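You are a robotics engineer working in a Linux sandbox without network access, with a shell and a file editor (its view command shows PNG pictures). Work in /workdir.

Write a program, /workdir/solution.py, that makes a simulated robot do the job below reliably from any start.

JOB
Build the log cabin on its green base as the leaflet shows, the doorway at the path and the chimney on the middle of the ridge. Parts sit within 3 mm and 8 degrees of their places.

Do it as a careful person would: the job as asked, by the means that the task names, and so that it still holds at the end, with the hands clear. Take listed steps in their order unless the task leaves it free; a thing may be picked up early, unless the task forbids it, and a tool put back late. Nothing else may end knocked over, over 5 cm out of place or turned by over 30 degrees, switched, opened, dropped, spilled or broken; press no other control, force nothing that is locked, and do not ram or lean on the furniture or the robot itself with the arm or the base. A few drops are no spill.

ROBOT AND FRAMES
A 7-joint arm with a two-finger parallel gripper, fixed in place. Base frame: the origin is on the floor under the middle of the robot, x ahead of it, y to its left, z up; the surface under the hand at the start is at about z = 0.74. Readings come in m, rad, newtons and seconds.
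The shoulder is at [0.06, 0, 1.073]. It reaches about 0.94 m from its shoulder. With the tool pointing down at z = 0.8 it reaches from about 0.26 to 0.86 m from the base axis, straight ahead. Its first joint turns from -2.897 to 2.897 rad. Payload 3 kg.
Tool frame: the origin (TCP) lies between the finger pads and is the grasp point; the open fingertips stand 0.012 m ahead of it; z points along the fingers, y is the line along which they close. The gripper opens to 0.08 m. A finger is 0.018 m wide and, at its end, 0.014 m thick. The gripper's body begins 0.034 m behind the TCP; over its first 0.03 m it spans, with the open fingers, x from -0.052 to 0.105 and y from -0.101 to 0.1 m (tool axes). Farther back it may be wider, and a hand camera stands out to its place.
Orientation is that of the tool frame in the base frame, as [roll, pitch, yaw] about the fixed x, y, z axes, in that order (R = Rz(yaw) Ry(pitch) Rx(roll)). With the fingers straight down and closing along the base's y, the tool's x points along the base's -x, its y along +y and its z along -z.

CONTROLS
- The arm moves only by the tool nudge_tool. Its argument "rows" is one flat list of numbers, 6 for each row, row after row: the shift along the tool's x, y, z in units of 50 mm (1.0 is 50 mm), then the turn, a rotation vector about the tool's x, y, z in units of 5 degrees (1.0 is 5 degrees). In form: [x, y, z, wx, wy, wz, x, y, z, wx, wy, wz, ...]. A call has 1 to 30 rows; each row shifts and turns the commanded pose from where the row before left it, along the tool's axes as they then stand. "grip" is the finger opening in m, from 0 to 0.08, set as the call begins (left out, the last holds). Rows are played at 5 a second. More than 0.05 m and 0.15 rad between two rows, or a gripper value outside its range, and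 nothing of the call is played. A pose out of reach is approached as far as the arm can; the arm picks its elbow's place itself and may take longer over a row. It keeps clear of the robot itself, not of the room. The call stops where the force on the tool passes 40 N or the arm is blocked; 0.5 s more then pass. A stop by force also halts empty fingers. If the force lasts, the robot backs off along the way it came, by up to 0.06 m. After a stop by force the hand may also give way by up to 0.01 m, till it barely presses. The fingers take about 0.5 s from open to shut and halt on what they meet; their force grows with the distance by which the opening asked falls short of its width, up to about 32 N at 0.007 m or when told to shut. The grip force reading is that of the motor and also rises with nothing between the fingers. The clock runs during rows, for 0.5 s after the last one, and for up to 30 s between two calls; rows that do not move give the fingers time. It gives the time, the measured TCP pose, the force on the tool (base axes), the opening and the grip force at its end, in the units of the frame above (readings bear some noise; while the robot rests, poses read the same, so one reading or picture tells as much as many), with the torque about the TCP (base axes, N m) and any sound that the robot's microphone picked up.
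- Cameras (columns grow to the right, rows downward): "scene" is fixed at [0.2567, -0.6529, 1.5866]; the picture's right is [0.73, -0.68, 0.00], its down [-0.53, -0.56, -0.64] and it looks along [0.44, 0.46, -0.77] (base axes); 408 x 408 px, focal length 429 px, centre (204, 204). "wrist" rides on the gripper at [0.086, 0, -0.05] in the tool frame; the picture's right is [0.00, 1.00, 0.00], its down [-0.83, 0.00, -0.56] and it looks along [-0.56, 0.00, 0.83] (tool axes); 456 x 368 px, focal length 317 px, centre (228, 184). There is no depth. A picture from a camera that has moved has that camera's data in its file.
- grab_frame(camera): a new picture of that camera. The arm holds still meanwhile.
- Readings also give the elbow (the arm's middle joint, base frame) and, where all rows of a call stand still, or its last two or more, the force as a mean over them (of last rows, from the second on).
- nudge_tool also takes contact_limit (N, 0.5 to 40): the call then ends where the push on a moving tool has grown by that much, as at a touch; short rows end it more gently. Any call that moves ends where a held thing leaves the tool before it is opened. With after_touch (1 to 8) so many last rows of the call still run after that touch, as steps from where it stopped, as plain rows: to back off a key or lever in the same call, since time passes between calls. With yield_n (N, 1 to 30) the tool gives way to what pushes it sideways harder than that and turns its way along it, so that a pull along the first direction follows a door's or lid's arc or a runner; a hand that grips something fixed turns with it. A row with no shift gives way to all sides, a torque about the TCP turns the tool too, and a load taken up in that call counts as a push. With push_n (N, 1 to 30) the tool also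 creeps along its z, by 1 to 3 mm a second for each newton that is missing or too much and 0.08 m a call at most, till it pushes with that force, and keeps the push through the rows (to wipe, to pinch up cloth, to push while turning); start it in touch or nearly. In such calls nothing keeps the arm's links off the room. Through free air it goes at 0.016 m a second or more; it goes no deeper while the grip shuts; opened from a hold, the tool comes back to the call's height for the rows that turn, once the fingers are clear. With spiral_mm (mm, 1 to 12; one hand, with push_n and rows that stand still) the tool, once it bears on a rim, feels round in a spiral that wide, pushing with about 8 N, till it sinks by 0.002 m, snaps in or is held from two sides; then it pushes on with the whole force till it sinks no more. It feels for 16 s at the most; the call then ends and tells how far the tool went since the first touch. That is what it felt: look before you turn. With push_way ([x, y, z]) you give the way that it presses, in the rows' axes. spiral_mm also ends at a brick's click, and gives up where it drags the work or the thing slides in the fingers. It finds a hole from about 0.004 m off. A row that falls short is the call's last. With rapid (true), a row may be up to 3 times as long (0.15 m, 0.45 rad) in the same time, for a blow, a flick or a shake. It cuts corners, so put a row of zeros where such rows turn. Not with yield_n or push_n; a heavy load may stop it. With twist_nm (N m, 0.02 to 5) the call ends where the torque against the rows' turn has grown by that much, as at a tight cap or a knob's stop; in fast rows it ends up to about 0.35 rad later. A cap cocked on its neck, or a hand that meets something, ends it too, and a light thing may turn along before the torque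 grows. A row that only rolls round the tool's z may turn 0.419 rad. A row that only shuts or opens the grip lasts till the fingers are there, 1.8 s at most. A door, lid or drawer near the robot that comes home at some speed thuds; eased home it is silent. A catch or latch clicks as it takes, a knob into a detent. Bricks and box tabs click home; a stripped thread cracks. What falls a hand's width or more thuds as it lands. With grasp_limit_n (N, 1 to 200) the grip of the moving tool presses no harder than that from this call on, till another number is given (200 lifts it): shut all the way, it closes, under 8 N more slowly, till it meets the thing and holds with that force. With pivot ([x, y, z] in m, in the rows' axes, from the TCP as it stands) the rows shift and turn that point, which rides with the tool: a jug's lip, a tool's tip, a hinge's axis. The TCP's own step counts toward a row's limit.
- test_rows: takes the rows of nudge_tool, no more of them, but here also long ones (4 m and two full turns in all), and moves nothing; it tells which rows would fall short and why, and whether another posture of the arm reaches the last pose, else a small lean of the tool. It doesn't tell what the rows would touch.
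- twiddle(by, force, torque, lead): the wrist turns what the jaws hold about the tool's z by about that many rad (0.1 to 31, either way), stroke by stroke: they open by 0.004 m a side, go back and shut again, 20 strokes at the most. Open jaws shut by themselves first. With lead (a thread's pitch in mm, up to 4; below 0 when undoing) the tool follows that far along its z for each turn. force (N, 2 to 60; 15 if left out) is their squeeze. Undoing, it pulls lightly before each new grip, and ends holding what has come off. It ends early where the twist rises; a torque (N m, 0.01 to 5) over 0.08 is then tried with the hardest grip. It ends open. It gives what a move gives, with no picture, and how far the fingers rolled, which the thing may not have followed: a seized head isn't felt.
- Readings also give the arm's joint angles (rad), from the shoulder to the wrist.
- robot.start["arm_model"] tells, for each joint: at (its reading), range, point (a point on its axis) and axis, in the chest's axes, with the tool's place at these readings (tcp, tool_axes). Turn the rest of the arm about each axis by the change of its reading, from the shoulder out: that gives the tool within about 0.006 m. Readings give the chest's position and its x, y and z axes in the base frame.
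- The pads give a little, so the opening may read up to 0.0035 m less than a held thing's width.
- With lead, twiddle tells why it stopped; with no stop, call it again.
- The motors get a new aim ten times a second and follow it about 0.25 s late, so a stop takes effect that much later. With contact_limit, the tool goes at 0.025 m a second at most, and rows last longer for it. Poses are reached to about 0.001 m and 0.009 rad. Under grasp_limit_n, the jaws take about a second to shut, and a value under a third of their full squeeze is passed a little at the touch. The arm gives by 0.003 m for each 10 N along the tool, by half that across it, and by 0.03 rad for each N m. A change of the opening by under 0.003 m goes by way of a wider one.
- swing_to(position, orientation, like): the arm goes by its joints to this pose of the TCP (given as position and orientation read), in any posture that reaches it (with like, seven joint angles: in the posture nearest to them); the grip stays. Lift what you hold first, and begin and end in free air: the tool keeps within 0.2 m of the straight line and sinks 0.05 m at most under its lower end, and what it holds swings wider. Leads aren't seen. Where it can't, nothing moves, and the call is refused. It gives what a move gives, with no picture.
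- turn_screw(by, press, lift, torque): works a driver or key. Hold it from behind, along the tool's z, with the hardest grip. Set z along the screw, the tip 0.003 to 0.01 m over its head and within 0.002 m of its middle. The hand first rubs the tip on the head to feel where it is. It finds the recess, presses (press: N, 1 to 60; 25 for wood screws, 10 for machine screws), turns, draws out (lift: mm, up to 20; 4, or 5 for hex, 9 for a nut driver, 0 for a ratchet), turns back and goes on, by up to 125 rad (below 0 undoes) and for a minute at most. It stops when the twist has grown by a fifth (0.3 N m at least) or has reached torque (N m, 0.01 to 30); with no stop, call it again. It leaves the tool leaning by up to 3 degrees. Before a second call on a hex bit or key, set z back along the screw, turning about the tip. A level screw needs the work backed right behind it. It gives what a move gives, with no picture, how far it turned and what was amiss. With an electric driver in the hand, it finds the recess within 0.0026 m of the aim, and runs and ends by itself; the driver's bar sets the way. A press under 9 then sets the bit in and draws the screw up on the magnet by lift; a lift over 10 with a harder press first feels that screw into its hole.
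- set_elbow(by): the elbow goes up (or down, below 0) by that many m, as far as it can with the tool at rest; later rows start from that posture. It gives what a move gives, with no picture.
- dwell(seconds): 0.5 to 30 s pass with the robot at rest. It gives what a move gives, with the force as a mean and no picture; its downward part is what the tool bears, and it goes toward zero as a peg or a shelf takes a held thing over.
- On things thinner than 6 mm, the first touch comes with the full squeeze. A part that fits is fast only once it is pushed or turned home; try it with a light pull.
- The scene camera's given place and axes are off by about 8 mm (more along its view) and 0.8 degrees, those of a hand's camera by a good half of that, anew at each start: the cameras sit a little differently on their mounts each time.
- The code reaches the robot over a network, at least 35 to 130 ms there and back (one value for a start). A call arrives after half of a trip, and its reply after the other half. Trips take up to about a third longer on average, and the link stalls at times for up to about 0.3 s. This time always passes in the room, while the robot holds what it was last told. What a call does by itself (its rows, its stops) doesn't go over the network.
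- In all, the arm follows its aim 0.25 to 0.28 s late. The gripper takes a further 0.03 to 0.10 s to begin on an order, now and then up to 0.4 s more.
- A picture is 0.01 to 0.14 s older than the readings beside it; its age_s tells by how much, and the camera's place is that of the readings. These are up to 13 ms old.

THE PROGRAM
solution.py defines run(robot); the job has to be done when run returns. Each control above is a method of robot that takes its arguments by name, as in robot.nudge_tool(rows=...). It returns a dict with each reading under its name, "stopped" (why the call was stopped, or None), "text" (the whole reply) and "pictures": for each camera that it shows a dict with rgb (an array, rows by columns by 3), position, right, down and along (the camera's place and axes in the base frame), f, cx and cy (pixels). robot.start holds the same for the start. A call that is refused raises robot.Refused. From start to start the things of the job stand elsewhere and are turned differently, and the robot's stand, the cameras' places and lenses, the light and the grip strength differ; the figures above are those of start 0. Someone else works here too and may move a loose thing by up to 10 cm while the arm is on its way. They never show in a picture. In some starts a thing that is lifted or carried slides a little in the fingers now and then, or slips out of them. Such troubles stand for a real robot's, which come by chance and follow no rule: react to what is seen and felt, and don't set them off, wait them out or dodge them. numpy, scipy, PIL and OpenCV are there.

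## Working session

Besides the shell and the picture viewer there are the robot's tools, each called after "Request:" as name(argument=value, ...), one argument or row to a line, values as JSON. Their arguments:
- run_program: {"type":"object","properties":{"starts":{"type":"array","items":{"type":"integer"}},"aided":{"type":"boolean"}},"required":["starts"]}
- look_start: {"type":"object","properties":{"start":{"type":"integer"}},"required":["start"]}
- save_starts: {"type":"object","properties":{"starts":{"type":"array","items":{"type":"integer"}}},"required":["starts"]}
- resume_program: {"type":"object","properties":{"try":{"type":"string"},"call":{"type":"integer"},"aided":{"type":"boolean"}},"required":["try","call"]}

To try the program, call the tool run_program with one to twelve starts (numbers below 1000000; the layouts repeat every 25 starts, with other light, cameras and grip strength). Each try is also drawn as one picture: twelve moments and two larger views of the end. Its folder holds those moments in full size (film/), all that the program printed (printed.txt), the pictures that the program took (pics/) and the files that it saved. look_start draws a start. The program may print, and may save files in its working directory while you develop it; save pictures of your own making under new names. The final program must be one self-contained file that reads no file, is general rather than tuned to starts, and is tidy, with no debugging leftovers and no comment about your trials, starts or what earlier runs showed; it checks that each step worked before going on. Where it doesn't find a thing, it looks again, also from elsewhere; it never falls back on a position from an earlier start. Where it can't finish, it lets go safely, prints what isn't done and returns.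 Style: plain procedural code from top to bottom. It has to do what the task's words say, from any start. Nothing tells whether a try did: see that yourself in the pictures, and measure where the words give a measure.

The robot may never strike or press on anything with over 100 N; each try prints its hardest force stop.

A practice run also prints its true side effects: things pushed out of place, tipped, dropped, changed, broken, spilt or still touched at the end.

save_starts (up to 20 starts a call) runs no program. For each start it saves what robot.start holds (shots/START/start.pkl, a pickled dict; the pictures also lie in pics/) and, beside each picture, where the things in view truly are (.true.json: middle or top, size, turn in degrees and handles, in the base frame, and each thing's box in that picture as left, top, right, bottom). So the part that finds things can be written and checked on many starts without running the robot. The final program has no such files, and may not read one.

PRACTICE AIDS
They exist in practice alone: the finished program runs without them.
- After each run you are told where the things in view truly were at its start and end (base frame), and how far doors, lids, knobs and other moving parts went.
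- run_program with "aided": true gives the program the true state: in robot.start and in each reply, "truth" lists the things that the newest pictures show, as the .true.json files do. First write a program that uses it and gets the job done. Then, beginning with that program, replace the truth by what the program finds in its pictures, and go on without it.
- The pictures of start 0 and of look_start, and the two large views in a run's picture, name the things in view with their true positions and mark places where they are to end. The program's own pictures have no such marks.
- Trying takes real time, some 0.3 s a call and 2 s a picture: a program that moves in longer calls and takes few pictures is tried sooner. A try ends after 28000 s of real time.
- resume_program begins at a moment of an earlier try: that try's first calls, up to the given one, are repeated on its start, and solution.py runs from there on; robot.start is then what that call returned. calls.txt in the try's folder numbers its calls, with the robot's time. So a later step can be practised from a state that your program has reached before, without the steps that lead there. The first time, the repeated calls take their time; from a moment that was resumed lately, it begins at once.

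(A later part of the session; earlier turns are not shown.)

```bash
cd /workdir && cat src/60_plan.py
```

```text
# ---------------------------------------------------------------- choosing the next move

HOVER = 50 * MM     # the hand takes its close look from this far back
MOST_LEAN = 58 * DEG
BY_ENDS = turn(z=np.pi / 2)


def hand_lean(poses):
    """Angle between the fingers and straight down."""
    return np.arccos(np.clip(-poses[..., 2, 2], -1, 1))


def both_ways(*angles):
    return sorted({sign * angle for angle in angles for sign in (1, -1)})


def spaced(*offsets, z=0):
    return [(x, 0, z) for x in offsets]


SQUARE = [(pitch, 0) for pitch in both_ways(0, 10, 20, 30, 40, 45, 50)]
ASKEW = list(product(both_ways(0, 20, 30), both_ways(8, 15, 21)))
STEEP = [(pitch, 0) for pitch in both_ways(60, 90, 125, 135, 180)]


def grasps(kind, frame, width, centres, depths, leans, cost=0):
    """Tool poses on a part. The fingers close along the frame's y; the first centre and depth are the best.

    A grasp is steady enough to build with if it is square, nearly upright, and shows the camera the part's end.
    The slack is what a grasp needs in extra opening where it is askew.
    """
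    found, shape = [], SHAPES[kind]
    for centre, depth, (pitch, roll) in product(centres, depths, leans):
        square = shift(*np.array(centre) * MM) @ frame @ turn(y=pitch * DEG) @ shift(z=depth * MM) @ DOWN
        x, _, z = apply(inverse(square), shape["samples"][:, 0]).T
        covered = TIP - z[abs(x) < 9 * MM].min()
        pose = square @ shift(z=TIP - covered / 2) @ turn(x=roll * DEG) @ shift(z=covered / 2 - TIP)
        slack = covered * np.sin(abs(roll) * DEG)
        room = [min(outside(solid, apply(pose, points)).min() for solid in shape["hull"])
                for points in (HAND_BODY, finger_points((width + 5) * MM + slack))]
        x, _, z = apply(inverse(pose), shape["corners"]).T
        if room[0] > 10 * MM and room[1] > 0.5 * MM and covered > (3.9 + width / 2 * np.sin(abs(roll) * DEG)) * MM:
            found.append({"pose": pose, "square": square, "width": width * MM, "slack": slack,
                          "steady": cost == roll == 0 and hand_lean(pose) < 21 * DEG and (x + 0.07 * z).max() < 78 * MM,
                          "cost": cost + np.linalg.norm(np.subtract(centre, centres[0])) / 25
                          + abs(depth - depths[0]) / 4 + abs(pitch) / 15 + abs(roll) / 5})
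    return found


GRASPS = {
    "side log": grasps("side log", UPRIGHT, 14, spaced(-20, -35, -50, 0, 20, 50, 80), (6, 9, 12, 14.5), SQUARE + ASKEW)
    + grasps("side log", ON_SIDE, 19, spaced(-20, -50, 0, 20, 50), (8, 11, 14.5), SQUARE + ASKEW),
    "end log": grasps("end log", UPRIGHT, 14, spaced(0, -10, 10, -20, 20, -50, 50), (6, 9, 12, 14.5), SQUARE + ASKEW)
    + grasps("end log", ON_SIDE, 19, spaced(0, -10, 10, -20, 20), (8, 11, 14.5), SQUARE + ASKEW),
    "door log": grasps("door log", BY_ENDS, 42, spaced(0), (6, 8, 11, 14.5), SQUARE + STEEP)
    + grasps("door log", UPRIGHT, 14, spaced(0, -14, 14), (6, 9, 12), SQUARE + ASKEW + STEEP, cost=2)
    + grasps("door log", ON_SIDE, 19, spaced(-14, 14), (8, 11), SQUARE + ASKEW, cost=4),
    "gable": grasps("gable", UPRIGHT, 14, spaced(0) + spaced(-20, 20, z=-6) + spaced(-40, 40, z=-10), (7, 12, 17),
                    SQUARE + ASKEW)
    + grasps("gable", ON_SIDE, APEX, spaced(0), (12, 10, 15), SQUARE + ASKEW),
    "roof panel": grasps("roof panel", UPRIGHT, 13, spaced(-28, -45, 0, 25, 50, -70, 70, z=5), (7, 9.5, 12, 14),
                         SQUARE + ASKEW)
    + grasps("roof panel", OVERTURNED @ BY_ENDS, 10, spaced(56.5, z=-8.5), (11.2,), [(10, 0), (-10, 0)])
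    + grasps("roof panel", OVERTURNED @ BY_ENDS, 10, spaced(56.5, z=-16.2), (9,), [(80, 0), (-80, 0)]),
    "chimney": grasps("chimney", BY_ENDS, 27, spaced(0, z=14), (3, 7), SQUARE + ASKEW + STEEP)
    + grasps("chimney", UPRIGHT, 30, spaced(0, z=14), (3, 7), SQUARE + ASKEW + STEEP)
    + grasps("chimney", BY_ENDS, 24, spaced(0, z=-10), (5, 8), STEEP, cost=1)
    + grasps("chimney", UPRIGHT, 28, spaced(0, z=-14), (5, 8), STEEP, cost=1),
}

# The ways to set a part down for a better grasp, the most helpful first. From a slight tilt it rights itself.
HELPFUL_LIES = {
    "side log": [UPRIGHT, ON_END, ON_SIDE],
    "end log": [UPRIGHT, ON_END, ON_SIDE],
    "door log": [UPRIGHT, turn(x=15 * DEG), ON_SIDE, ON_END],
    "gable": [UPRIGHT],
    "roof panel": [UPRIGHT, turn(x=70 * DEG)],
    "chimney": [UPRIGHT, turn(x=10 * DEG), turn(y=10 * DEG), ON_SIDE, ON_END, OVERTURNED],
}

# Parts that cannot be righted from lying flat are first propped like this on the edge of a board (y points off it).
PROPPED = {
    "gable": shift(0, 16.5 * MM, -BOARD * MM) @ turn(x=62 * DEG) @ shift(0, 7.1 * MM, APEX / 2 * MM),
    "roof panel": shift(0, 18 * MM, -BOARD * MM) @ turn(x=136 * DEG) @ shift(0, 32.3 * MM, 1.5 * MM),
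}


def hand_fits(world, pose, opening, part):
    """Whether the hand can come to this pose and leave it again, and has not failed there before."""
    way = [pose @ shift(z=-back) for back in (0, HOVER / 2, HOVER)]
    return (all(reachable(world, step) for step in way)
            and all(clearance(world, apply(step, finger_points(opening)) + (0, 0, MM), part) > 1.4 * MM
                    and clearance(world, apply(step, HAND_BODY), part) > 4 * MM for step in way)
            and all(clearance(world, knuckle_points(world, step)) > 10 * MM for step in way)
            and all(abs(apply(pose, HAND_BODY) - apply(failed, HAND_BODY)).max() > 8 * MM
                    for failed in world["failed"]))


def best_access(world, part, poses, grasp, gaps):
    """The easiest way to have the grasp on the part at one of the poses: cost, pose and opening."""
    options = [(np.inf, None, None)]
    for pose in (pose @ alike for pose in poses for alike in part["shape"]["alike"]):
        if hand_lean(pose @ grasp["pose"]) < MOST_LEAN:
            stretch, twist = arm_posture(world, pose @ grasp["pose"])[:2]
            cost = ramp(stretch, 0.67, 0.71) + ramp(abs(twist - 45 * DEG), 90 * DEG, 150 * DEG)
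            for rank, opening in enumerate(grasp["width"] + grasp["slack"] + np.array(gaps) * MM):
                if cost + 0.5 * rank < options[-1][0] and hand_fits(world, pose @ grasp["pose"], opening, part):
                    options.append((cost + 0.5 * rank, pose, opening))
    return options[-1]


def within_reach(world, part, pose, choices):
    """The grasps with which the arm reaches the part at this pose, with the hand above the table. Cheapest first."""
    tools = (pose @ np.array(part["shape"]["alike"]))[:, None] @ np.array([grasp["pose"] for grasp in choices])
    heights = tools[..., 2, :3] @ HAND_BODY.T + tools[..., 2, 3:]
    possible = reachable(world, tools) & (hand_lean(tools) < MOST_LEAN) & (heights.min(-1) > world["table"])
    return sorted(compress(choices, possible.any(0)), key=lambda grasp: grasp["cost"])


def taking(world, part, pose, grasp):
    return best_access(world, part, [pose], grasp, (5,) if grasp["slack"] else (20, 12, 7))


def best_move(world, parts, goals, choices):
    """The easiest way to bring one of the parts to one of the goals with one of the grasps, or None."""
    best, least = None, np.inf
    for grasp in sorted(choices, key=lambda grasp: grasp["cost"]):
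        if grasp["cost"] >= least:
            break
        for part in parts:
            coming, start, opening = taking(world, part, part["pose"], grasp)
            if grasp["cost"] + coming < least:
                leaving, goal, _ = best_access(world, part, goals, grasp, (4,) if grasp["slack"] else (8,))
                if grasp["cost"] + coming + leaving < least:
                    least = grasp["cost"] + coming + leaving
                    best = {"part": part, "grasp": grasp, "start": start, "opening": opening,
                            "goal": goal, "final": False}
    return best


def free_spots(world, part):
    """Level places with room for the part and the hand, the best first."""
    spots = apply(world["room"], grid(np.arange(-0.48, -0.1, 0.02), np.arange(-0.4, 0.38, 0.02), (0,)))
    spots[:, 2] = ground(world, spots)
    taken = np.vstack([apply(thing["pose"], thing["shape"]["samples"][::9, 0])
                       for thing in [world["base"]] + others(world["loose"], part)])
    room = np.linalg.norm(spots[:, None, :2] - taken[:, :2], axis=2).min(1) - part["shape"]["radius"]
    room = np.minimum(room, 0.08)
    for angle in np.arange(12) * np.pi / 6:
        rim = spots + apply(turn(z=angle), (part["shape"]["radius"] + 8 * MM, 0, 0))
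        room[abs(ground(world, rim) - spots[:, 2]) > MM] -= 0.02
    costs = (0.08 * np.linalg.norm(spots - part["pose"][:3, 3], axis=1) - room
             + 0.3 * np.maximum(abs(np.linalg.norm(spots[:, :2], axis=1) - 0.58) - 0.08, 0))
    chosen = []
    for spot in spots[np.argsort(costs)]:
        if len(chosen) < 4 and all(np.linalg.norm(spot - other) > 0.08 for other in chosen):
            chosen.append(spot)
    return chosen


def spare_poses(world, part, lie):
    """The part in this lie on the free spots, turned every way, those across the arm's line first."""
    yaws = (np.array(sorted(np.arange(-180, 180, 22.5), key=abs)) - 90) * DEG
    return [level_pose(world, part["shape"], spot, heading(spot) + yaw, lie)
            for spot in free_spots(world, part) for yaw in yaws]


def plan_aside(world, part, lies):
    """A move that brings the part to a free spot, in the first of the lies from which it can be righted. Or None."""
    takes = [grasp for grasp in within_reach(world, part, part["pose"], GRASPS[part["kind"]])
             if taking(world, part, part["pose"], grasp)[2]]
    later = dict(world, loose=others(world["loose"], part))
    for rank, lie in enumerate(lies if takes else []):
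        for goal in spare_poses(world, part, lie):
            move = best_move(world, [part], [goal], within_reach(world, part, goal, takes))
            if move and (rank == 0 or lie[2, 2] > 0.3 or plan_aside(later, dict(part, pose=goal), lies[:rank])):
                return move
    return None


def plan_raise(world, part):
    """A stroke in which the pad of one finger tips a leaning gable on to its foot, or None."""
    pose = max((part["pose"] @ alike for alike in part["shape"]["alike"]), key=lambda pose: pose[2, 1])
    tilt = np.arctan2(pose[2, 1], pose[2, 2])
    if part["kind"] != "gable" or not 20 * DEG < tilt < 72 * DEG:
        return None
    hinge = pose @ shift(0, -7.1 * MM, -APEX / 2 * MM)
    arc = [apply(hinge @ turn(x=-angle), (0, 0, APEX * MM)) for angle in np.arange(0, tilt - 12 * DEG, 3 * DEG)]
    upright = hinge @ turn(x=-tilt)
    back = -5 * MM * upright[:3, 1]
    for roll, flip in product((12, 0), (0, np.pi)):
        hand = upright @ turn(x=roll * DEG) @ shift(0, WIDE_OPEN / 2, TIP - 4 * MM) @ turn(z=flip) @ DOWN
        path = [shift(*point - hinge[:3, 3]) @ hand for point in [arc[0] + back] + arc + [arc[-1] + back]]
        if all(hand_fits(world, tool, WIDE_OPEN, part) for tool in (path[0], path[-2])):
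            return {"part": part, "path": path, "opening": WIDE_OPEN, "options": {"contact_limit": 8}}
    return None


def plan_topple(world, part):
    """A stroke in which the pad of one finger lays an overturned gable on its face, or None."""
    if part["pose"][2, 2] > -0.5:
        return None
    for alike, pitch, flip in product(part["shape"]["alike"], (0, 25, -25, 50, -50), (0, np.pi)):
        foot = part["pose"] @ alike @ shift(0, -7.1 * MM, -APEX / 2 * MM) @ turn(y=np.pi + pitch * DEG)
        hand = shift(0, WIDE_OPEN / 2, TIP - 6 * MM) @ turn(z=flip) @ DOWN
        path = [foot @ shift(y=y * MM) @ hand for y in range(-5, 26)]
        if all(hand_fits(world, tool, WIDE_OPEN, part) for tool in (path[0], path[-1])):
            return {"part": part, "path": path, "opening": WIDE_OPEN, "options": {"contact_limit": 8}}
    return None


def plan_righting(world, part):
    return plan_aside(world, part, HELPFUL_LIES[part["kind"]]) or plan_raise(world, part)


def plan_prop(world, part):
    """A move that props a fallen part on the nearest edge of a board from where it can be righted, or None."""
    if part["kind"] not in PROPPED:
        return None
    goals = [board["pose"] @ turn(z=side * np.pi / 2) @ shift(offset, board["shape"]["corners"][:, 1 - side % 2].max())
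             @ PROPPED[part["kind"]] for board, side, offset in product(world["boards"], range(4), (0, -0.05, 0.05))]
    for goal in sorted(goals, key=lambda goal: gap_between(goal, part["pose"])[0]):
        if clearance(world, apply(shift(z=5 * MM) @ goal, part["shape"]["samples"][::5, 0]), part) > 2 * MM:
            move = best_move(world, [part], [goal], GRASPS[part["kind"]])
            if move and plan_righting(dict(world, loose=others(world["loose"], part)), dict(part, pose=goal)):
                return move
    return None


def distance_between(first, second, lift=0.0):
    """Least distance from the first thing, lifted by so much, to the second."""
    points = apply(inverse(second["pose"]) @ shift(z=lift) @ first["pose"], first["shape"]["samples"][:, 0])
    return min(outside(solid, points).min() for solid in second["shape"]["hull"])


def overlaps(world, part, motions):
    """After each motion, the share of the part that meets something. It rides up on a board that it lies on."""
    points = apply(part["pose"], part["shape"]["samples"][::3, 0])
    boards = [board for board in world["boards"]
              if part["kind"] == "roof panel" or distance_between(part, board, -5 * MM) > -3 * MM]
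    points = np.vstack([apply(motion, points) for motion in motions])
    things = others([world["leaflet"]] + world["loose"] + world["built"], part)
    blocked = ground(dict(world, boards=boards), points, things) - points[:, 2] > 5 * MM
    x, y, _ = apply(inverse(world["room"]), points).T
    off_table = (abs(y) > HALF_TABLE - 5 * MM) | (x < -0.53)
    return np.maximum(blocked.reshape(len(motions), -1).mean(1), off_table.reshape(len(motions), -1).any(1))


def drag_ways(world, part, spots):
    """The ways on which the part, pressed at one of the spots, can slide round other things, brushing them at most.

    Gives the cost and the motions of each way, the cheapest first.
    """
    axis = np.arange(-25, 26) * 10 * MM
    shifts = grid(axis, axis, (0,))
    motions = [shift(*step) for step in shifts]
    overlap = overlaps(world, part, motions)
    overlap[np.linalg.norm(spots + shifts[:, None] - world["shoulder"], axis=2).min(1) > FINGER_REACH] = 1
    room = distance_transform_edt(overlap.reshape(len(axis), -1) == 0).ravel()
    links = KDTree(shifts).sparse_distance_matrix(KDTree(shifts), 15 * MM).tocsr()
    tolls = 12 + 20 / (room + 0.4) + 2000 * overlap
    costs, before = dijkstra(links.multiply(tolls), indices=len(shifts) // 2, return_predecessors=True)
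    ways = {}
    for cell in np.argsort(costs):
        ways[cell] = ways.get(before[cell], []) + [motions[cell]]
    return [(costs[cell], way) for cell, way in ways.items() if overlap[cell] < 0.1 and len(way) > 2]


def grasp_cost(world, part, motions, most):
    """The cost of the cheapest grasp that takes the part after each of the motions; infinite if it is over the most."""
    poses = [motion @ part["pose"] for motion in motions]
    choices = [grasp for grasp in within_reach(world, part, poses[-1], GRASPS[part["kind"]]) if grasp["cost"] < most]
    poses = [resting(world, part["shape"], pose) for pose in poses if choices]
    for grasp in choices:
        if all(taking(world, part, pose, grasp)[2] for pose in poses):
            return grasp["cost"]
    return np.inf


def pressing_stroke(world, part, spot, way):
    """A stroke in which the shut fingertips press on the part over the spot and take it along the way. Or None."""
    for pitch, yaw in product((0, 20, 35, 45, -20, -35, -45), (0, 15, -15, 30, -30, 60, -60, 90, -90, 120, 150, 180)):
        tool = turn(z=heading(spot) + yaw * DEG) @ turn(y=-pitch * DEG) @ DOWN
        tool = shift(*spot - apply(tool, (9 * MM * np.sign(pitch), 0, TIP))) @ tool
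        tips = apply(tool, finger_points(0))
        tool = shift(z=(ground(world, tips, [part]) - tips[:, 2]).max()) @ tool
        poses = [motion @ tool for motion in way]
        if all(hand_fits(world, pose, 0, part) for pose in poses):
            path = [tool] * 6 + [pose for a, b in zip(poses, poses[1:]) for pose in straight(a, b, 2 * MM)]
            return {"part": part, "path": path, "opening": 0,
                    "options": {"push_n": 4, "push_way": (-tool[2, :3]).tolist(), "contact_limit": 12}}
    return None


def plan_drag(world, part):
    """A stroke that draws the part the first stretch of the way to where it is easy to grasp. Or None."""
    end = max(part["shape"]["corners"][:, 0].max() - 35 * MM, 0)
    spots = apply(part["pose"], spaced(*sorted(both_ways(0, 0.5 * end, end), key=abs)))
    best, least = None, np.inf
    for cost, way in drag_ways(world, part, spots)[:800:2]:
        cost += grasp_cost(world, part, way[-2:], least - cost)
        for count, spot in product((13, 9, 5), spots) if cost < least else ():
            move = pressing_stroke(world, part, spot, way[:count][:-1:2] + way[:count][-1:])
            if move:
                best, least = move, cost
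                break
    return best


def uncovered(world, parts):
    """Those of the parts that have no loose part lying on them."""
    return [part for part in parts
            if all(distance_between(part, other, 10 * MM) > -3 * MM for other in others(world["loose"], part))]


def plan_move(world):
    """The next move: the next part to its place, or else one that makes room for that. None if there is none."""
    kind, place = STEPS[len(world["built"])]
    site = make_thing("site", world["base"]["pose"])
    in_the_way = [part for part in world["loose"] if distance_between(part, site) < 0]
    wanted = in_the_way or [part for part in world["loose"] if part["kind"] == kind]
    if len(in_the_way) < 2 and all(part["kind"] == kind for part in wanted):
        steady = [grasp for grasp in GRASPS[kind] if grasp["steady"]]
        move = best_move(world, uncovered(world, wanted), [world["base"]["pose"] @ place], steady)
        if move:
            return dict(move, final=True)
    crowding = [part for part in world["loose"]
                if any(distance_between(part, other) < 30 * MM for other in others(wanted, part))]
    for part in uncovered(world, wanted + crowding + (world["built"][-1:] if in_the_way else [])):
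        move = (plan_righting(world, part) or plan_prop(world, part)
                or part["kind"] == "gable" and (plan_aside(world, part, [ON_SIDE]) or plan_topple(world, part)))
        if move:
            return move
    for part in uncovered(world, wanted + crowding):
        move = plan_drag(world, part)
        if move:
            return move
    return None
```

Request:
run_program(
  starts=[296,297,298,299,300,302,304,307,309,310,313,316],
)

```text
start 296: the program ran to its end; ended at 946 s after 542 calls; force stops 0; side effects: none; picture: runs/060_start296/film.png
truly, at the start (base frame, m): cabin base middle [0.684, 0.013, 0.757], turned -89.0 degrees; side wall log middle [0.487, 0.309, 0.755], turned 8.0 degrees; side wall log middle [0.603, 0.313, 0.759], turned -90.0 degrees; side wall log middle [0.648, 0.313, 0.759], turned -90.0 degrees; side wall log middle [0.693, 0.313, 0.759], turned -90.0 degrees; side wall log middle [0.738, 0.313, 0.759], turned -90.0 degrees; side wall log middle [0.804, 0.34, 0.759], turned -112.0 degrees; door log middle [0.547, 0.164, 0.759], turned -161.0 degrees; end wall log middle [0.519, -0.188, 0.756], turned 47.0 degrees; door log middle [0.621, 0.176, 0.759], turned -151.0 degrees; end wall log middle [0.602, -0.179, 0.759], turned -90.0 degrees; door log middle [0.701, 0.169, 0.759], turned -90.0 degrees; end wall log middle [0.647, -0.179, 0.759], turned -90.0 degrees; door log middle [0.772, 0.138, 0.756], turned 102.0 degrees; end wall log middle [0.692, -0.179, 0.759], turned -90.0 degrees; cabin gable middle [0.737, -0.179, 0.77], turned -90.0 degrees
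truly, at the end (base frame, m): cabin base middle [0.684, 0.013, 0.757], turned -89.0 degrees; side wall log middle [0.698, 0.053, 0.783], turned 2.0 degrees; side wall log middle [0.698, 0.054, 0.803], turned -178.0 degrees; side wall log middle [0.7, -0.026, 0.803], turned -178.0 degrees; side wall log middle [0.7, -0.027, 0.783], turned -178.0 degrees; side wall log middle [0.7, -0.026, 0.822], turned -178.0 degrees; side wall log middle [0.698, 0.054, 0.822], turned -178.0 degrees; door log middle [0.63, -0.028, 0.793], turned 92.0 degrees; end wall log middle [0.628, 0.012, 0.812], turned 91.0 degrees; door log middle [0.627, 0.052, 0.774], turned 91.0 degrees; end wall log middle [0.77, 0.015, 0.774], turned -88.0 degrees; door log middle [0.629, -0.028, 0.774], turned -89.0 degrees; end wall log middle [0.771, 0.016, 0.793], turned -88.0 degrees; door log middle [0.628, 0.051, 0.793], turned 92.0 degrees; end wall log middle [0.77, 0.016, 0.812], turned -89.0 degrees; cabin gable middle [0.77, 0.016, 0.843], turned -89.0 degrees
The cabin is built.

start 297: the program ran to its end; ended at 916 s after 519 calls; force stops 0; side effects: none; picture: runs/060_start297/film.png
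truly, at the start (base frame, m): cabin base middle [0.692, -0.038, 0.757], turned -89.0 degrees; side wall log middle [0.386, 0.209, 0.75], turned 86.0 degrees; side wall log middle [0.604, 0.247, 0.759], turned -90.0 degrees; side wall log middle [0.649, 0.247, 0.759], turned -90.0 degrees; side wall log middle [0.694, 0.246, 0.759], turned -90.0 degrees; side wall log middle [0.739, 0.246, 0.759], turned -90.0 degrees; side wall log middle [0.784, 0.246, 0.759], turned -90.0 degrees; door log middle [0.539, 0.114, 0.759], turned -130.0 degrees; end wall log middle [0.51, -0.21, 0.756], turned 163.0 degrees; door log middle [0.624, 0.097, 0.759], turned 130.0 degrees; end wall log middle [0.602, -0.229, 0.759], turned -90.0 degrees; door log middle [0.718, 0.108, 0.759], turned 21.0 degrees; end wall log middle [0.647, -0.229, 0.759], turned -90.0 degrees; door log middle [0.781, 0.107, 0.759], turned 168.0 degrees; end wall log middle [0.692, -0.229, 0.759], turned -90.0 degrees; cabin gable middle [0.737, -0.229, 0.77], turned -90.0 degrees
truly, at the end (base frame, m): cabin base middle [0.692, -0.038, 0.757], turned -89.0 degrees; side wall log middle [0.708, -0.078, 0.803], turned 1.0 degrees; side wall log middle [0.707, 0.002, 0.783], turned -179.0 degrees; side wall log middle [0.707, 0.003, 0.822], turned -179.0 degrees; side wall log middle [0.708, -0.077, 0.822], turned -179.0 degrees; side wall log middle [0.708, -0.078, 0.783], turned -179.0 degrees; side wall log middle [0.707, 0.002, 0.803], turned -179.0 degrees; door log middle [0.636, 0.001, 0.774], turned 91.0 degrees; end wall log middle [0.779, -0.036, 0.793], turned -89.0 degrees; door log middle [0.637, -0.08, 0.774], turned 91.0 degrees; end wall log middle [0.637, -0.039, 0.812], turned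 -89.0 degrees; door log middle [0.636, 0.0, 0.793], turned 91.0 degrees; end wall log middle [0.778, -0.037, 0.774], turned -89.0 degrees; door log middle [0.637, -0.079, 0.793], turned 91.0 degrees; end wall log middle [0.779, -0.037, 0.812], turned -89.0 degrees; cabin gable middle [0.778, -0.036, 0.843], turned -89.0 degrees
The cabin is built.

start 298: the program ran to its end; ended at 826 s after 475 calls; force stops 0; side effects: none; picture: runs/060_start298/film.png
truly, at the start (base frame, m): cabin base middle [0.659, -0.134, 0.757], turned -90.0 degrees; side wall log middle [0.49, 0.144, 0.755], turned 163.0 degrees; side wall log middle [0.607, 0.175, 0.759], turned -84.0 degrees; side wall log middle [0.652, 0.18, 0.759], turned -84.0 degrees; side wall log middle [0.697, 0.184, 0.759], turned -84.0 degrees; side wall log middle [0.742, 0.188, 0.759], turned -84.0 degrees; side wall log middle [0.791, 0.2, 0.759], turned -74.0 degrees; door log middle [0.478, -0.034, 0.75], turned -131.0 degrees; end wall log middle [0.5, -0.326, 0.75], turned 105.0 degrees; door log middle [0.647, 0.035, 0.759], turned 86.0 degrees; end wall log middle [0.602, -0.329, 0.759], turned -90.0 degrees; door log middle [0.678, -0.023, 0.75], turned -7.0 degrees; end wall log middle [0.647, -0.329, 0.759], turned -90.0 degrees; door log middle [0.805, 0.034, 0.759], turned 147.0 degrees; end wall log middle [0.692, -0.329, 0.759], turned -90.0 degrees; cabin gable middle [0.737, -0.329, 0.77], turned -90.0 degrees
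truly, at the end (base frame, m): cabin base middle [0.659, -0.134, 0.757], turned -90.0 degrees; side wall log middle [0.674, -0.094, 0.803], turned -180.0 degrees; side wall log middle [0.674, -0.175, 0.822], turned 180.0 degrees; side wall log middle [0.674, -0.174, 0.803], turned -180.0 degrees; side wall log middle [0.674, -0.094, 0.783], turned -180.0 degrees; side wall log middle [0.674, -0.174, 0.783], turned -180.0 degrees; side wall log middle [0.674, -0.095, 0.822], turned 180.0 degrees; door log middle [0.603, -0.174, 0.774], turned -90.0 degrees; end wall log middle [0.603, -0.134, 0.812], turned -90.0 degrees; door log middle [0.603, -0.094, 0.774], turned 90.0 degrees; end wall log middle [0.745, -0.134, 0.774], turned -90.0 degrees; door log middle [0.603, -0.174, 0.793], turned -90.0 degrees; end wall log middle [0.745, -0.133, 0.793], turned -90.0 degrees; door log middle [0.603, -0.094, 0.793], turned 90.0 degrees; end wall log middle [0.745, -0.134, 0.812], turned -90.0 degrees; cabin gable middle [0.744, -0.135, 0.843], turned -90.0 degrees
The cabin is built.

start 299: the program ran to its end; ended at 1218 s after 661 calls; force stops 1, the hardest at 40 N; side effects: none; picture: runs/060_start299/film.png
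truly, at the start (base frame, m): cabin base middle [0.534, 0.484, 0.757], turned -45.0 degrees; side wall log middle [0.224, 0.594, 0.756], turned 149.0 degrees; side wall log middle [0.274, 0.655, 0.759], turned -46.0 degrees; side wall log middle [0.307, 0.686, 0.759], turned -46.0 degrees; side wall log middle [0.339, 0.717, 0.759], turned -46.0 degrees; side wall log middle [0.371, 0.749, 0.759], turned -46.0 degrees; side wall log middle [0.378, 0.818, 0.759], turned -47.0 degrees; end wall log middle [0.47, 0.236, 0.75], turned -55.0 degrees; door log middle [0.369, 0.533, 0.759], turned -121.0 degrees; end wall log middle [0.623, 0.299, 0.759], turned -45.0 degrees; door log middle [0.426, 0.625, 0.759], turned 162.0 degrees; end wall log middle [0.655, 0.331, 0.759], turned -45.0 degrees; door log middle [0.526, 0.628, 0.75], turned -136.0 degrees; end wall log middle [0.687, 0.363, 0.759], turned -45.0 degrees; cabin gable middle [0.719, 0.395, 0.77], turned -45.0 degrees; roof panel middle [0.78, 0.272, 0.76], turned 45.0 degrees
truly, at the end (base frame, m): cabin base middle [0.534, 0.484, 0.757], turned -45.0 degrees; side wall log middle [0.573, 0.467, 0.803], turned 45.0 degrees; side wall log middle [0.515, 0.523, 0.783], turned -135.0 degrees; side wall log middle [0.573, 0.467, 0.783], turned -135.0 degrees; side wall log middle [0.516, 0.523, 0.803], turned -135.0 degrees; side wall log middle [0.573, 0.466, 0.822], turned -135.0 degrees; side wall log middle [0.516, 0.523, 0.822], turned -135.0 degrees; door log middle [0.523, 0.417, 0.793], turned 135.0 degrees; end wall log middle [0.594, 0.545, 0.812], turned 135.0 degrees; door log middle [0.466, 0.473, 0.774], turned 135.0 degrees; end wall log middle [0.594, 0.545, 0.774], turned -45.0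 degrees; door log middle [0.523, 0.417, 0.774], turned 135.0 degrees; end wall log middle [0.594, 0.546, 0.793], turned -45.0 degrees; door log middle [0.466, 0.473, 0.793], turned -45.0 degrees; end wall log middle [0.494, 0.444, 0.812], turned -45.0 degrees; cabin gable middle [0.595, 0.545, 0.843], turned -45.0 degrees
The cabin is built.

start 300: the program ran to its end; ended at 1007 s after 570 calls; force stops 0; side effects: none; picture: runs/060_start300/film.png
truly, at the start (base frame, m): cabin base middle [0.694, -0.036, 0.757], turned -92.0 degrees; side wall log middle [0.533, 0.307, 0.758], turned -108.0 degrees; side wall log middle [0.603, 0.265, 0.759], turned -91.0 degrees; side wall log middle [0.648, 0.264, 0.759], turned -91.0 degrees; side wall log middle [0.693, 0.264, 0.759], turned -91.0 degrees; side wall log middle [0.738, 0.263, 0.759], turned -91.0 degrees; side wall log middle [0.858, 0.253, 0.755], turned 35.0 degrees; door log middle [0.566, 0.156, 0.759], turned 115.0 degrees; end wall log middle [0.5, -0.203, 0.75], turned 102.0 degrees; door log middle [0.619, 0.124, 0.759], turned 0.0 degrees; end wall log middle [0.602, -0.229, 0.759], turned -90.0 degrees; door log middle [0.699, 0.12, 0.759], turned -91.0 degrees; end wall log middle [0.647, -0.229, 0.759], turned -90.0 degrees; door log middle [0.753, 0.129, 0.759], turned 56.0 degrees; end wall log middle [0.692, -0.229, 0.759], turned -90.0 degrees; cabin gable middle [0.737, -0.229, 0.77], turned -90.0 degrees
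truly, at the end (base frame, m): cabin base middle [0.694, -0.036, 0.757], turned -92.0 degrees; side wall log middle [0.708, -0.075, 0.822], turned 178.0 degrees; side wall log middle [0.708, -0.076, 0.803], turned 178.0 degrees; side wall log middle [0.71, 0.004, 0.803], turned 178.0 degrees; side wall log middle [0.71, 0.003, 0.783], turned 178.0 degrees; side wall log middle [0.708, -0.076, 0.783], turned 178.0 degrees; side wall log middle [0.71, 0.005, 0.822], turned -2.0 degrees; door log middle [0.639, 0.006, 0.793], turned 88.0 degrees; end wall log middle [0.638, -0.033, 0.812], turned 88.0 degrees; door log middle [0.639, 0.006, 0.774], turned -92.0 degrees; end wall log middle [0.78, -0.038, 0.774], turned -92.0 degrees; door log middle [0.637, -0.073, 0.793], turned -92.0 degrees; end wall log middle [0.78, -0.039, 0.793], turned -92.0 degrees; door log middle [0.637, -0.074, 0.774], turned 88.0 degrees; end wall log middle [0.78, -0.038, 0.812], turned -92.0 degrees; cabin gable middle [0.78, -0.037, 0.843], turned -92.0 degrees
The cabin is built.

start 302: the program ran to its end; ended at 1234 s after 714 calls; force stops 0; side effects: none; picture: runs/060_start302/film.png
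truly, at the start (base frame, m): cabin base middle [0.627, 0.016, 0.757], turned -88.0 degrees; side wall log middle [0.427, 0.357, 0.755], turned -176.0 degrees; side wall log middle [0.553, 0.315, 0.759], turned -93.0 degrees; side wall log middle [0.598, 0.313, 0.759], turned -93.0 degrees; side wall log middle [0.642, 0.311, 0.759], turned -93.0 degrees; side wall log middle [0.687, 0.308, 0.759], turned -93.0 degrees; side wall log middle [0.732, 0.306, 0.759], turned -93.0 degrees; door log middle [0.458, 0.142, 0.747], turned -59.0 degrees; end wall log middle [0.507, -0.179, 0.759], turned -90.0 degrees; door log middle [0.57, 0.156, 0.759], turned -120.0 degrees; end wall log middle [0.552, -0.179, 0.759], turned -90.0 degrees; door log middle [0.66, 0.141, 0.759], turned 16.0 degrees; end wall log middle [0.603, -0.157, 0.759], turned 102.0 degrees; door log middle [0.716, 0.178, 0.759], turned 122.0 degrees; end wall log middle [0.642, -0.179, 0.759], turned -90.0 degrees; cabin gable middle [0.789, -0.183, 0.759], turned -98.0 degrees
truly, at the end (base frame, m): cabin base middle [0.627, 0.016, 0.757], turned -88.0 degrees; side wall log middle [0.643, -0.024, 0.822], turned -177.0 degrees; side wall log middle [0.641, 0.056, 0.803], turned -178.0 degrees; side wall log middle [0.644, -0.024, 0.803], turned -178.0 degrees; side wall log middle [0.64, 0.056, 0.822], turned -178.0 degrees; side wall log middle [0.644, -0.024, 0.783], turned -178.0 degrees; side wall log middle [0.64, 0.056, 0.783], turned -178.0 degrees; door log middle [0.569, 0.053, 0.793], turned -88.0 degrees; end wall log middle [0.713, 0.019, 0.793], turned -88.0 degrees; door log middle [0.573, -0.027, 0.793], turned 92.0 degrees; end wall log middle [0.713, 0.02, 0.774], turned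 -88.0 degrees; door log middle [0.573, -0.026, 0.774], turned -88.0 degrees; end wall log middle [0.571, 0.013, 0.812], turned 92.0 degrees; door log middle [0.57, 0.054, 0.774], turned 92.0 degrees; end wall log middle [0.713, 0.019, 0.812], turned -88.0 degrees; cabin gable middle [0.571, 0.013, 0.843], turned -87.0 degrees
The cabin is built.

start 304: the program ran to its end; ended at 1752 s after 641 calls; force stops 0; side effects: none; picture: runs/060_start304/film.png
truly, at the start (base frame, m): cabin base middle [0.62, -0.085, 0.757], turned -90.0 degrees; side wall log middle [0.437, 0.223, 0.755], turned -160.0 degrees; side wall log middle [0.553, 0.213, 0.759], turned -90.0 degrees; side wall log middle [0.598, 0.213, 0.759], turned -90.0 degrees; side wall log middle [0.643, 0.213, 0.759], turned -90.0 degrees; side wall log middle [0.688, 0.213, 0.759], turned -90.0 degrees; side wall log middle [0.733, 0.213, 0.759], turned -90.0 degrees; door log middle [0.473, 0.064, 0.755], turned -12.0 degrees; end wall log middle [0.49, -0.237, 0.759], turned 123.0 degrees; door log middle [0.605, 0.037, 0.759], turned -3.0 degrees; end wall log middle [0.552, -0.279, 0.759], turned -90.0 degrees; door log middle [0.704, 0.089, 0.759], turned 124.0 degrees; end wall log middle [0.599, -0.295, 0.759], turned 80.0 degrees; door log middle [0.772, 0.093, 0.75], turned 88.0 degrees; end wall log middle [0.642, -0.279, 0.759], turned -90.0 degrees; cabin gable middle [0.687, -0.279, 0.77], turned -90.0 degrees
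truly, at the end (base frame, m): cabin base middle [0.62, -0.085, 0.757], turned -90.0 degrees; side wall log middle [0.635, -0.045, 0.783], turned 180.0 degrees; side wall log middle [0.635, -0.125, 0.783], turned 180.0 degrees; side wall log middle [0.635, -0.045, 0.803], turned 180.0 degrees; side wall log middle [0.635, -0.125, 0.803], turned -180.0 degrees; side wall log middle [0.634, -0.125, 0.822], turned -180.0 degrees; side wall log middle [0.634, -0.045, 0.822], turned -180.0 degrees; door log middle [0.564, -0.126, 0.793], turned -90.0 degrees; end wall log middle [0.706, -0.085, 0.774], turned -90.0 degrees; door log middle [0.564, -0.045, 0.774], turned -90.0 degrees; end wall log middle [0.706, -0.086, 0.793], turned -90.0 degrees; door log middle [0.564, -0.045, 0.793], turned 90.0 degrees; end wall log middle [0.563, -0.085, 0.812], turned 90.0 degrees; end wall log middle [0.705, -0.085, 0.812], turned -90.0 degrees; cabin gable middle [0.705, -0.085, 0.843], turned -90.0 degrees; roof panel middle [0.634, -0.052, 0.853], turned 0.0 degrees
The cabin is built.

start 307: the program ran to its end; ended at 921 s after 497 calls; force stops 0; side effects: none; picture: runs/060_start307/film.png
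truly, at the start (base frame, m): cabin base middle [0.608, -0.089, 0.757], turned -86.0 degrees; side wall log middle [0.478, 0.237, 0.758], turned 118.0 degrees; side wall log middle [0.552, 0.218, 0.759], turned -91.0 degrees; side wall log middle [0.597, 0.217, 0.759], turned -91.0 degrees; side wall log middle [0.639, 0.248, 0.759], turned -97.0 degrees; side wall log middle [0.687, 0.216, 0.759], turned -91.0 degrees; side wall log middle [0.796, 0.258, 0.755], turned 45.0 degrees; door log middle [0.493, 0.102, 0.759], turned 31.0 degrees; end wall log middle [0.507, -0.279, 0.759], turned -90.0 degrees; door log middle [0.573, 0.058, 0.759], turned 144.0 degrees; end wall log middle [0.552, -0.279, 0.759], turned -90.0 degrees; door log middle [0.632, 0.086, 0.759], turned -101.0 degrees; end wall log middle [0.597, -0.279, 0.759], turned -90.0 degrees; door log middle [0.694, 0.058, 0.759], turned -91.0 degrees; end wall log middle [0.642, -0.279, 0.759], turned -90.0 degrees; cabin gable middle [0.416, -0.269, 0.762], turned 90.0 degrees
truly, at the end (base frame, m): cabin base middle [0.608, -0.089, 0.757], turned -86.0 degrees; side wall log middle [0.621, -0.049, 0.783], turned 4.0 degrees; side wall log middle [0.621, -0.048, 0.822], turned -176.0 degrees; side wall log middle [0.621, -0.048, 0.803], turned -176.0 degrees; side wall log middle [0.626, -0.129, 0.783], turned -176.0 degrees; side wall log middle [0.626, -0.128, 0.803], turned 4.0 degrees; door log middle [0.555, -0.133, 0.793], turned -86.0 degrees; end wall log middle [0.553, -0.093, 0.812], turned -86.0 degrees; door log middle [0.55, -0.053, 0.774], turned 94.0 degrees; end wall log middle [0.694, -0.084, 0.793], turned -86.0 degrees; door log middle [0.555, -0.133, 0.774], turned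 -86.0 degrees; end wall log middle [0.695, -0.083, 0.812], turned -86.0 degrees; door log middle [0.55, -0.054, 0.793], turned -86.0 degrees; end wall log middle [0.694, -0.084, 0.774], turned -87.0 degrees; cabin gable middle [0.694, -0.083, 0.843], turned 94.0 degrees; roof panel middle [0.621, -0.054, 0.853], turned -176.0 degrees
The cabin is built.

start 309: the program ran to its end; ended at 1212 s after 604 calls; force stops 0; side effects: none; picture: runs/060_start309/film.png
truly, at the start (base frame, m): cabin base middle [0.665, -0.099, 0.757], turned -88.0 degrees; side wall log middle [0.548, 0.2, 0.759], turned -85.0 degrees; side wall log middle [0.593, 0.204, 0.759], turned -85.0 degrees; side wall log middle [0.638, 0.208, 0.759], turned -85.0 degrees; side wall log middle [0.682, 0.212, 0.759], turned -85.0 degrees; side wall log middle [0.727, 0.216, 0.759], turned -85.0 degrees; side wall log middle [0.772, 0.22, 0.759], turned -85.0 degrees; door log middle [0.462, 0.08, 0.75], turned -90.0 degrees; end wall log middle [0.475, -0.257, 0.75], turned -76.0 degrees; door log middle [0.614, 0.045, 0.759], turned 147.0 degrees; end wall log middle [0.607, -0.293, 0.759], turned -91.0 degrees; door log middle [0.704, 0.069, 0.759], turned -85.0 degrees; end wall log middle [0.652, -0.293, 0.759], turned -91.0 degrees; door log middle [0.766, 0.075, 0.759], turned -85.0 degrees; end wall log middle [0.697, -0.294, 0.759], turned -91.0 degrees; cabin gable middle [0.562, -0.475, 0.77], turned -94.0 degrees
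truly, at the end (base frame, m): cabin base middle [0.665, -0.099, 0.757], turned -88.0 degrees; side wall log middle [0.682, -0.138, 0.783], turned -178.0 degrees; side wall log middle [0.679, -0.059, 0.803], turned -178.0 degrees; side wall log middle [0.679, -0.059, 0.822], turned -178.0 degrees; side wall log middle [0.679, -0.059, 0.783], turned -178.0 degrees; side wall log middle [0.681, -0.139, 0.803], turned -178.0 degrees; side wall log middle [0.681, -0.139, 0.822], turned -178.0 degrees; door log middle [0.611, -0.141, 0.793], turned -88.0 degrees; end wall log middle [0.751, -0.097, 0.812], turned 92.0 degrees; door log middle [0.608, -0.061, 0.793], turned 92.0 degrees; end wall log middle [0.751, -0.096, 0.793], turned -88.0 degrees; door log middle [0.611, -0.14, 0.774], turned -88.0 degrees; end wall log middle [0.609, -0.101, 0.812], turned -88.0 degrees; door log middle [0.608, -0.061, 0.774], turned -88.0 degrees; end wall log middle [0.751, -0.096, 0.774], turned -88.0 degrees; cabin gable middle [0.751, -0.097, 0.843], turned -88.0 degrees
The cabin is built.

start 310: the program ran to its end; ended at 1028 s after 592 calls; force stops 0; side effects: none; picture: runs/060_start310/film.png
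truly, at the start (base frame, m): cabin base middle [0.493, 0.519, 0.757], turned -40.0 degrees; side wall log middle [0.101, 0.573, 0.75], turned 18.0 degrees; side wall log middle [0.24, 0.683, 0.759], turned -45.0 degrees; side wall log middle [0.272, 0.715, 0.759], turned -45.0 degrees; side wall log middle [0.304, 0.746, 0.759], turned -45.0 degrees; side wall log middle [0.336, 0.778, 0.759], turned -45.0 degrees; side wall log middle [0.367, 0.81, 0.759], turned -45.0 degrees; door log middle [0.255, 0.5, 0.75], turned -19.0 degrees; end wall log middle [0.437, 0.26, 0.75], turned 112.0 degrees; door log middle [0.305, 0.573, 0.759], turned 89.0 degrees; end wall log middle [0.576, 0.357, 0.759], turned 143.0 degrees; door log middle [0.402, 0.641, 0.759], turned 31.0 degrees; end wall log middle [0.62, 0.367, 0.759], turned -45.0 degrees; door log middle [0.479, 0.707, 0.759], turned 172.0 degrees; end wall log middle [0.652, 0.398, 0.759], turned -45.0 degrees; cabin gable middle [0.683, 0.43, 0.77], turned -45.0 degrees
truly, at the end (base frame, m): cabin base middle [0.493, 0.519, 0.757], turned -40.0 degrees; side wall log middle [0.533, 0.505, 0.803], turned -130.0 degrees; side wall log middle [0.472, 0.557, 0.783], turned -130.0 degrees; side wall log middle [0.533, 0.505, 0.783], turned -130.0 degrees; side wall log middle [0.472, 0.557, 0.803], turned -130.0 degrees; side wall log middle [0.532, 0.505, 0.822], turned -130.0 degrees; side wall log middle [0.471, 0.557, 0.822], turned -130.0 degrees; door log middle [0.427, 0.502, 0.774], turned -40.0 degrees; end wall log middle [0.548, 0.585, 0.774], turned 140.0 degrees; door log middle [0.488, 0.451, 0.793], turned -40.0 degrees; end wall log middle [0.457, 0.477, 0.812], turned 140.0 degrees;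 door log middle [0.488, 0.451, 0.774], turned -40.0 degrees; end wall log middle [0.548, 0.586, 0.812], turned -40.0 degrees; door log middle [0.426, 0.502, 0.793], turned 140.0 degrees; end wall log middle [0.548, 0.585, 0.793], turned -40.0 degrees; cabin gable middle [0.548, 0.585, 0.843], turned -40.0 degrees
The cabin is built.

start 313: the program ran to its end; ended at 962 s after 534 calls; force stops 0; side effects: none; picture: runs/060_start313/film.png
truly, at the start (base frame, m): cabin base middle [0.479, 0.57, 0.757], turned -41.0 degrees; side wall log middle [0.126, 0.543, 0.75], turned -53.0 degrees; side wall log middle [0.204, 0.718, 0.759], turned -45.0 degrees; side wall log middle [0.236, 0.75, 0.759], turned -45.0 degrees; side wall log middle [0.244, 0.806, 0.759], turned -54.0 degrees; side wall log middle [0.3, 0.814, 0.759], turned -45.0 degrees; side wall log middle [0.344, 0.83, 0.759], turned 138.0 degrees; door log middle [0.159, 0.599, 0.75], turned 161.0 degrees; end wall log middle [0.522, 0.344, 0.759], turned -45.0 degrees; door log middle [0.321, 0.634, 0.759], turned 70.0 degrees; end wall log middle [0.554, 0.376, 0.759], turned -45.0 degrees; door log middle [0.376, 0.686, 0.759], turned -45.0 degrees; end wall log middle [0.586, 0.407, 0.759], turned -45.0 degrees; door log middle [0.428, 0.706, 0.759], turned 159.0 degrees; end wall log middle [0.618, 0.439, 0.759], turned -45.0 degrees; cabin gable middle [0.65, 0.47, 0.77], turned -45.0 degrees
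truly, at the end (base frame, m): cabin base middle [0.479, 0.57, 0.757], turned -41.0 degrees; side wall log middle [0.52, 0.555, 0.783], turned -131.0 degrees; side wall log middle [0.459, 0.607, 0.783], turned -131.0 degrees; side wall log middle [0.519, 0.554, 0.803], turned -131.0 degrees; side wall log middle [0.459, 0.607, 0.803], turned -131.0 degrees; side wall log middle [0.459, 0.607, 0.822], turned 49.0 degrees; door log middle [0.412, 0.554, 0.774], turned 139.0 degrees; end wall log middle [0.443, 0.528, 0.812], turned -41.0 degrees; end wall log middle [0.536, 0.634, 0.793], turned -41.0 degrees; end wall log middle [0.536, 0.635, 0.812], turned -41.0 degrees; door log middle [0.412, 0.554, 0.793], turned 139.0 degrees; end wall log middle [0.536, 0.635, 0.774], turned -41.0 degrees; cabin gable middle [0.536, 0.635, 0.843], turned -41.0 degrees; roof panel middle [0.464, 0.603, 0.853], turned 49.0 degrees; cabin gable middle [0.443, 0.528, 0.843], turned -41.0 degrees; roof panel middle [0.514, 0.559, 0.853], turned 49.0 degrees
The cabin is built.

start 316: the program ran to its end; ended at 1299 s after 715 calls; force stops 0; side effects: none; picture: runs/060_start316/film.png
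truly, at the start (base frame, m): cabin base middle [0.692, 0.019, 0.757], turned -94.0 degrees; side wall log middle [0.496, 0.349, 0.756], turned 29.0 degrees; side wall log middle [0.602, 0.313, 0.759], turned -90.0 degrees; side wall log middle [0.647, 0.313, 0.759], turned -90.0 degrees; side wall log middle [0.692, 0.313, 0.759], turned -90.0 degrees; side wall log middle [0.737, 0.313, 0.759], turned -90.0 degrees; side wall log middle [0.837, 0.404, 0.747], turned -63.0 degrees; door log middle [0.588, 0.183, 0.759], turned -25.0 degrees; end wall log middle [0.491, -0.147, 0.75], turned -101.0 degrees; door log middle [0.639, 0.169, 0.759], turned -90.0 degrees; end wall log middle [0.589, -0.192, 0.759], turned 67.0 degrees; door log middle [0.747, 0.183, 0.759], turned -22.0 degrees; end wall log middle [0.648, -0.179, 0.759], turned -90.0 degrees; door log middle [0.803, 0.159, 0.759], turned 68.0 degrees; end wall log middle [0.693, -0.179, 0.759], turned -90.0 degrees; cabin gable middle [0.739, -0.166, 0.77], turned -86.0 degrees
truly, at the end (base frame, m): cabin base middle [0.692, 0.019, 0.757], turned -94.0 degrees; side wall log middle [0.709, 0.058, 0.783], turned -4.0 degrees; side wall log middle [0.709, 0.057, 0.803], turned 176.0 degrees; side wall log middle [0.704, -0.022, 0.822], turned 176.0 degrees; side wall log middle [0.704, -0.022, 0.783], turned 176.0 degrees; side wall log middle [0.704, -0.022, 0.803], turned 176.0 degrees; end wall log middle [0.635, 0.023, 0.812], turned -94.0 degrees; door log middle [0.638, 0.063, 0.774], turned -94.0 degrees; end wall log middle [0.777, 0.013, 0.774], turned 86.0 degrees; end wall log middle [0.778, 0.013, 0.793], turned -94.0 degrees; door log middle [0.639, 0.063, 0.793], turned 86.0 degrees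; end wall log middle [0.777, 0.013, 0.812], turned -94.0 degrees; cabin gable middle [0.636, 0.024, 0.843], turned -94.0 degrees; roof panel middle [0.709, 0.052, 0.853], turned -4.0 degrees; cabin gable middle [0.778, 0.014, 0.843], turned -94.0 degrees; roof panel middle [0.705, -0.014, 0.853], turned 176.0 degrees
The cabin is built.
```

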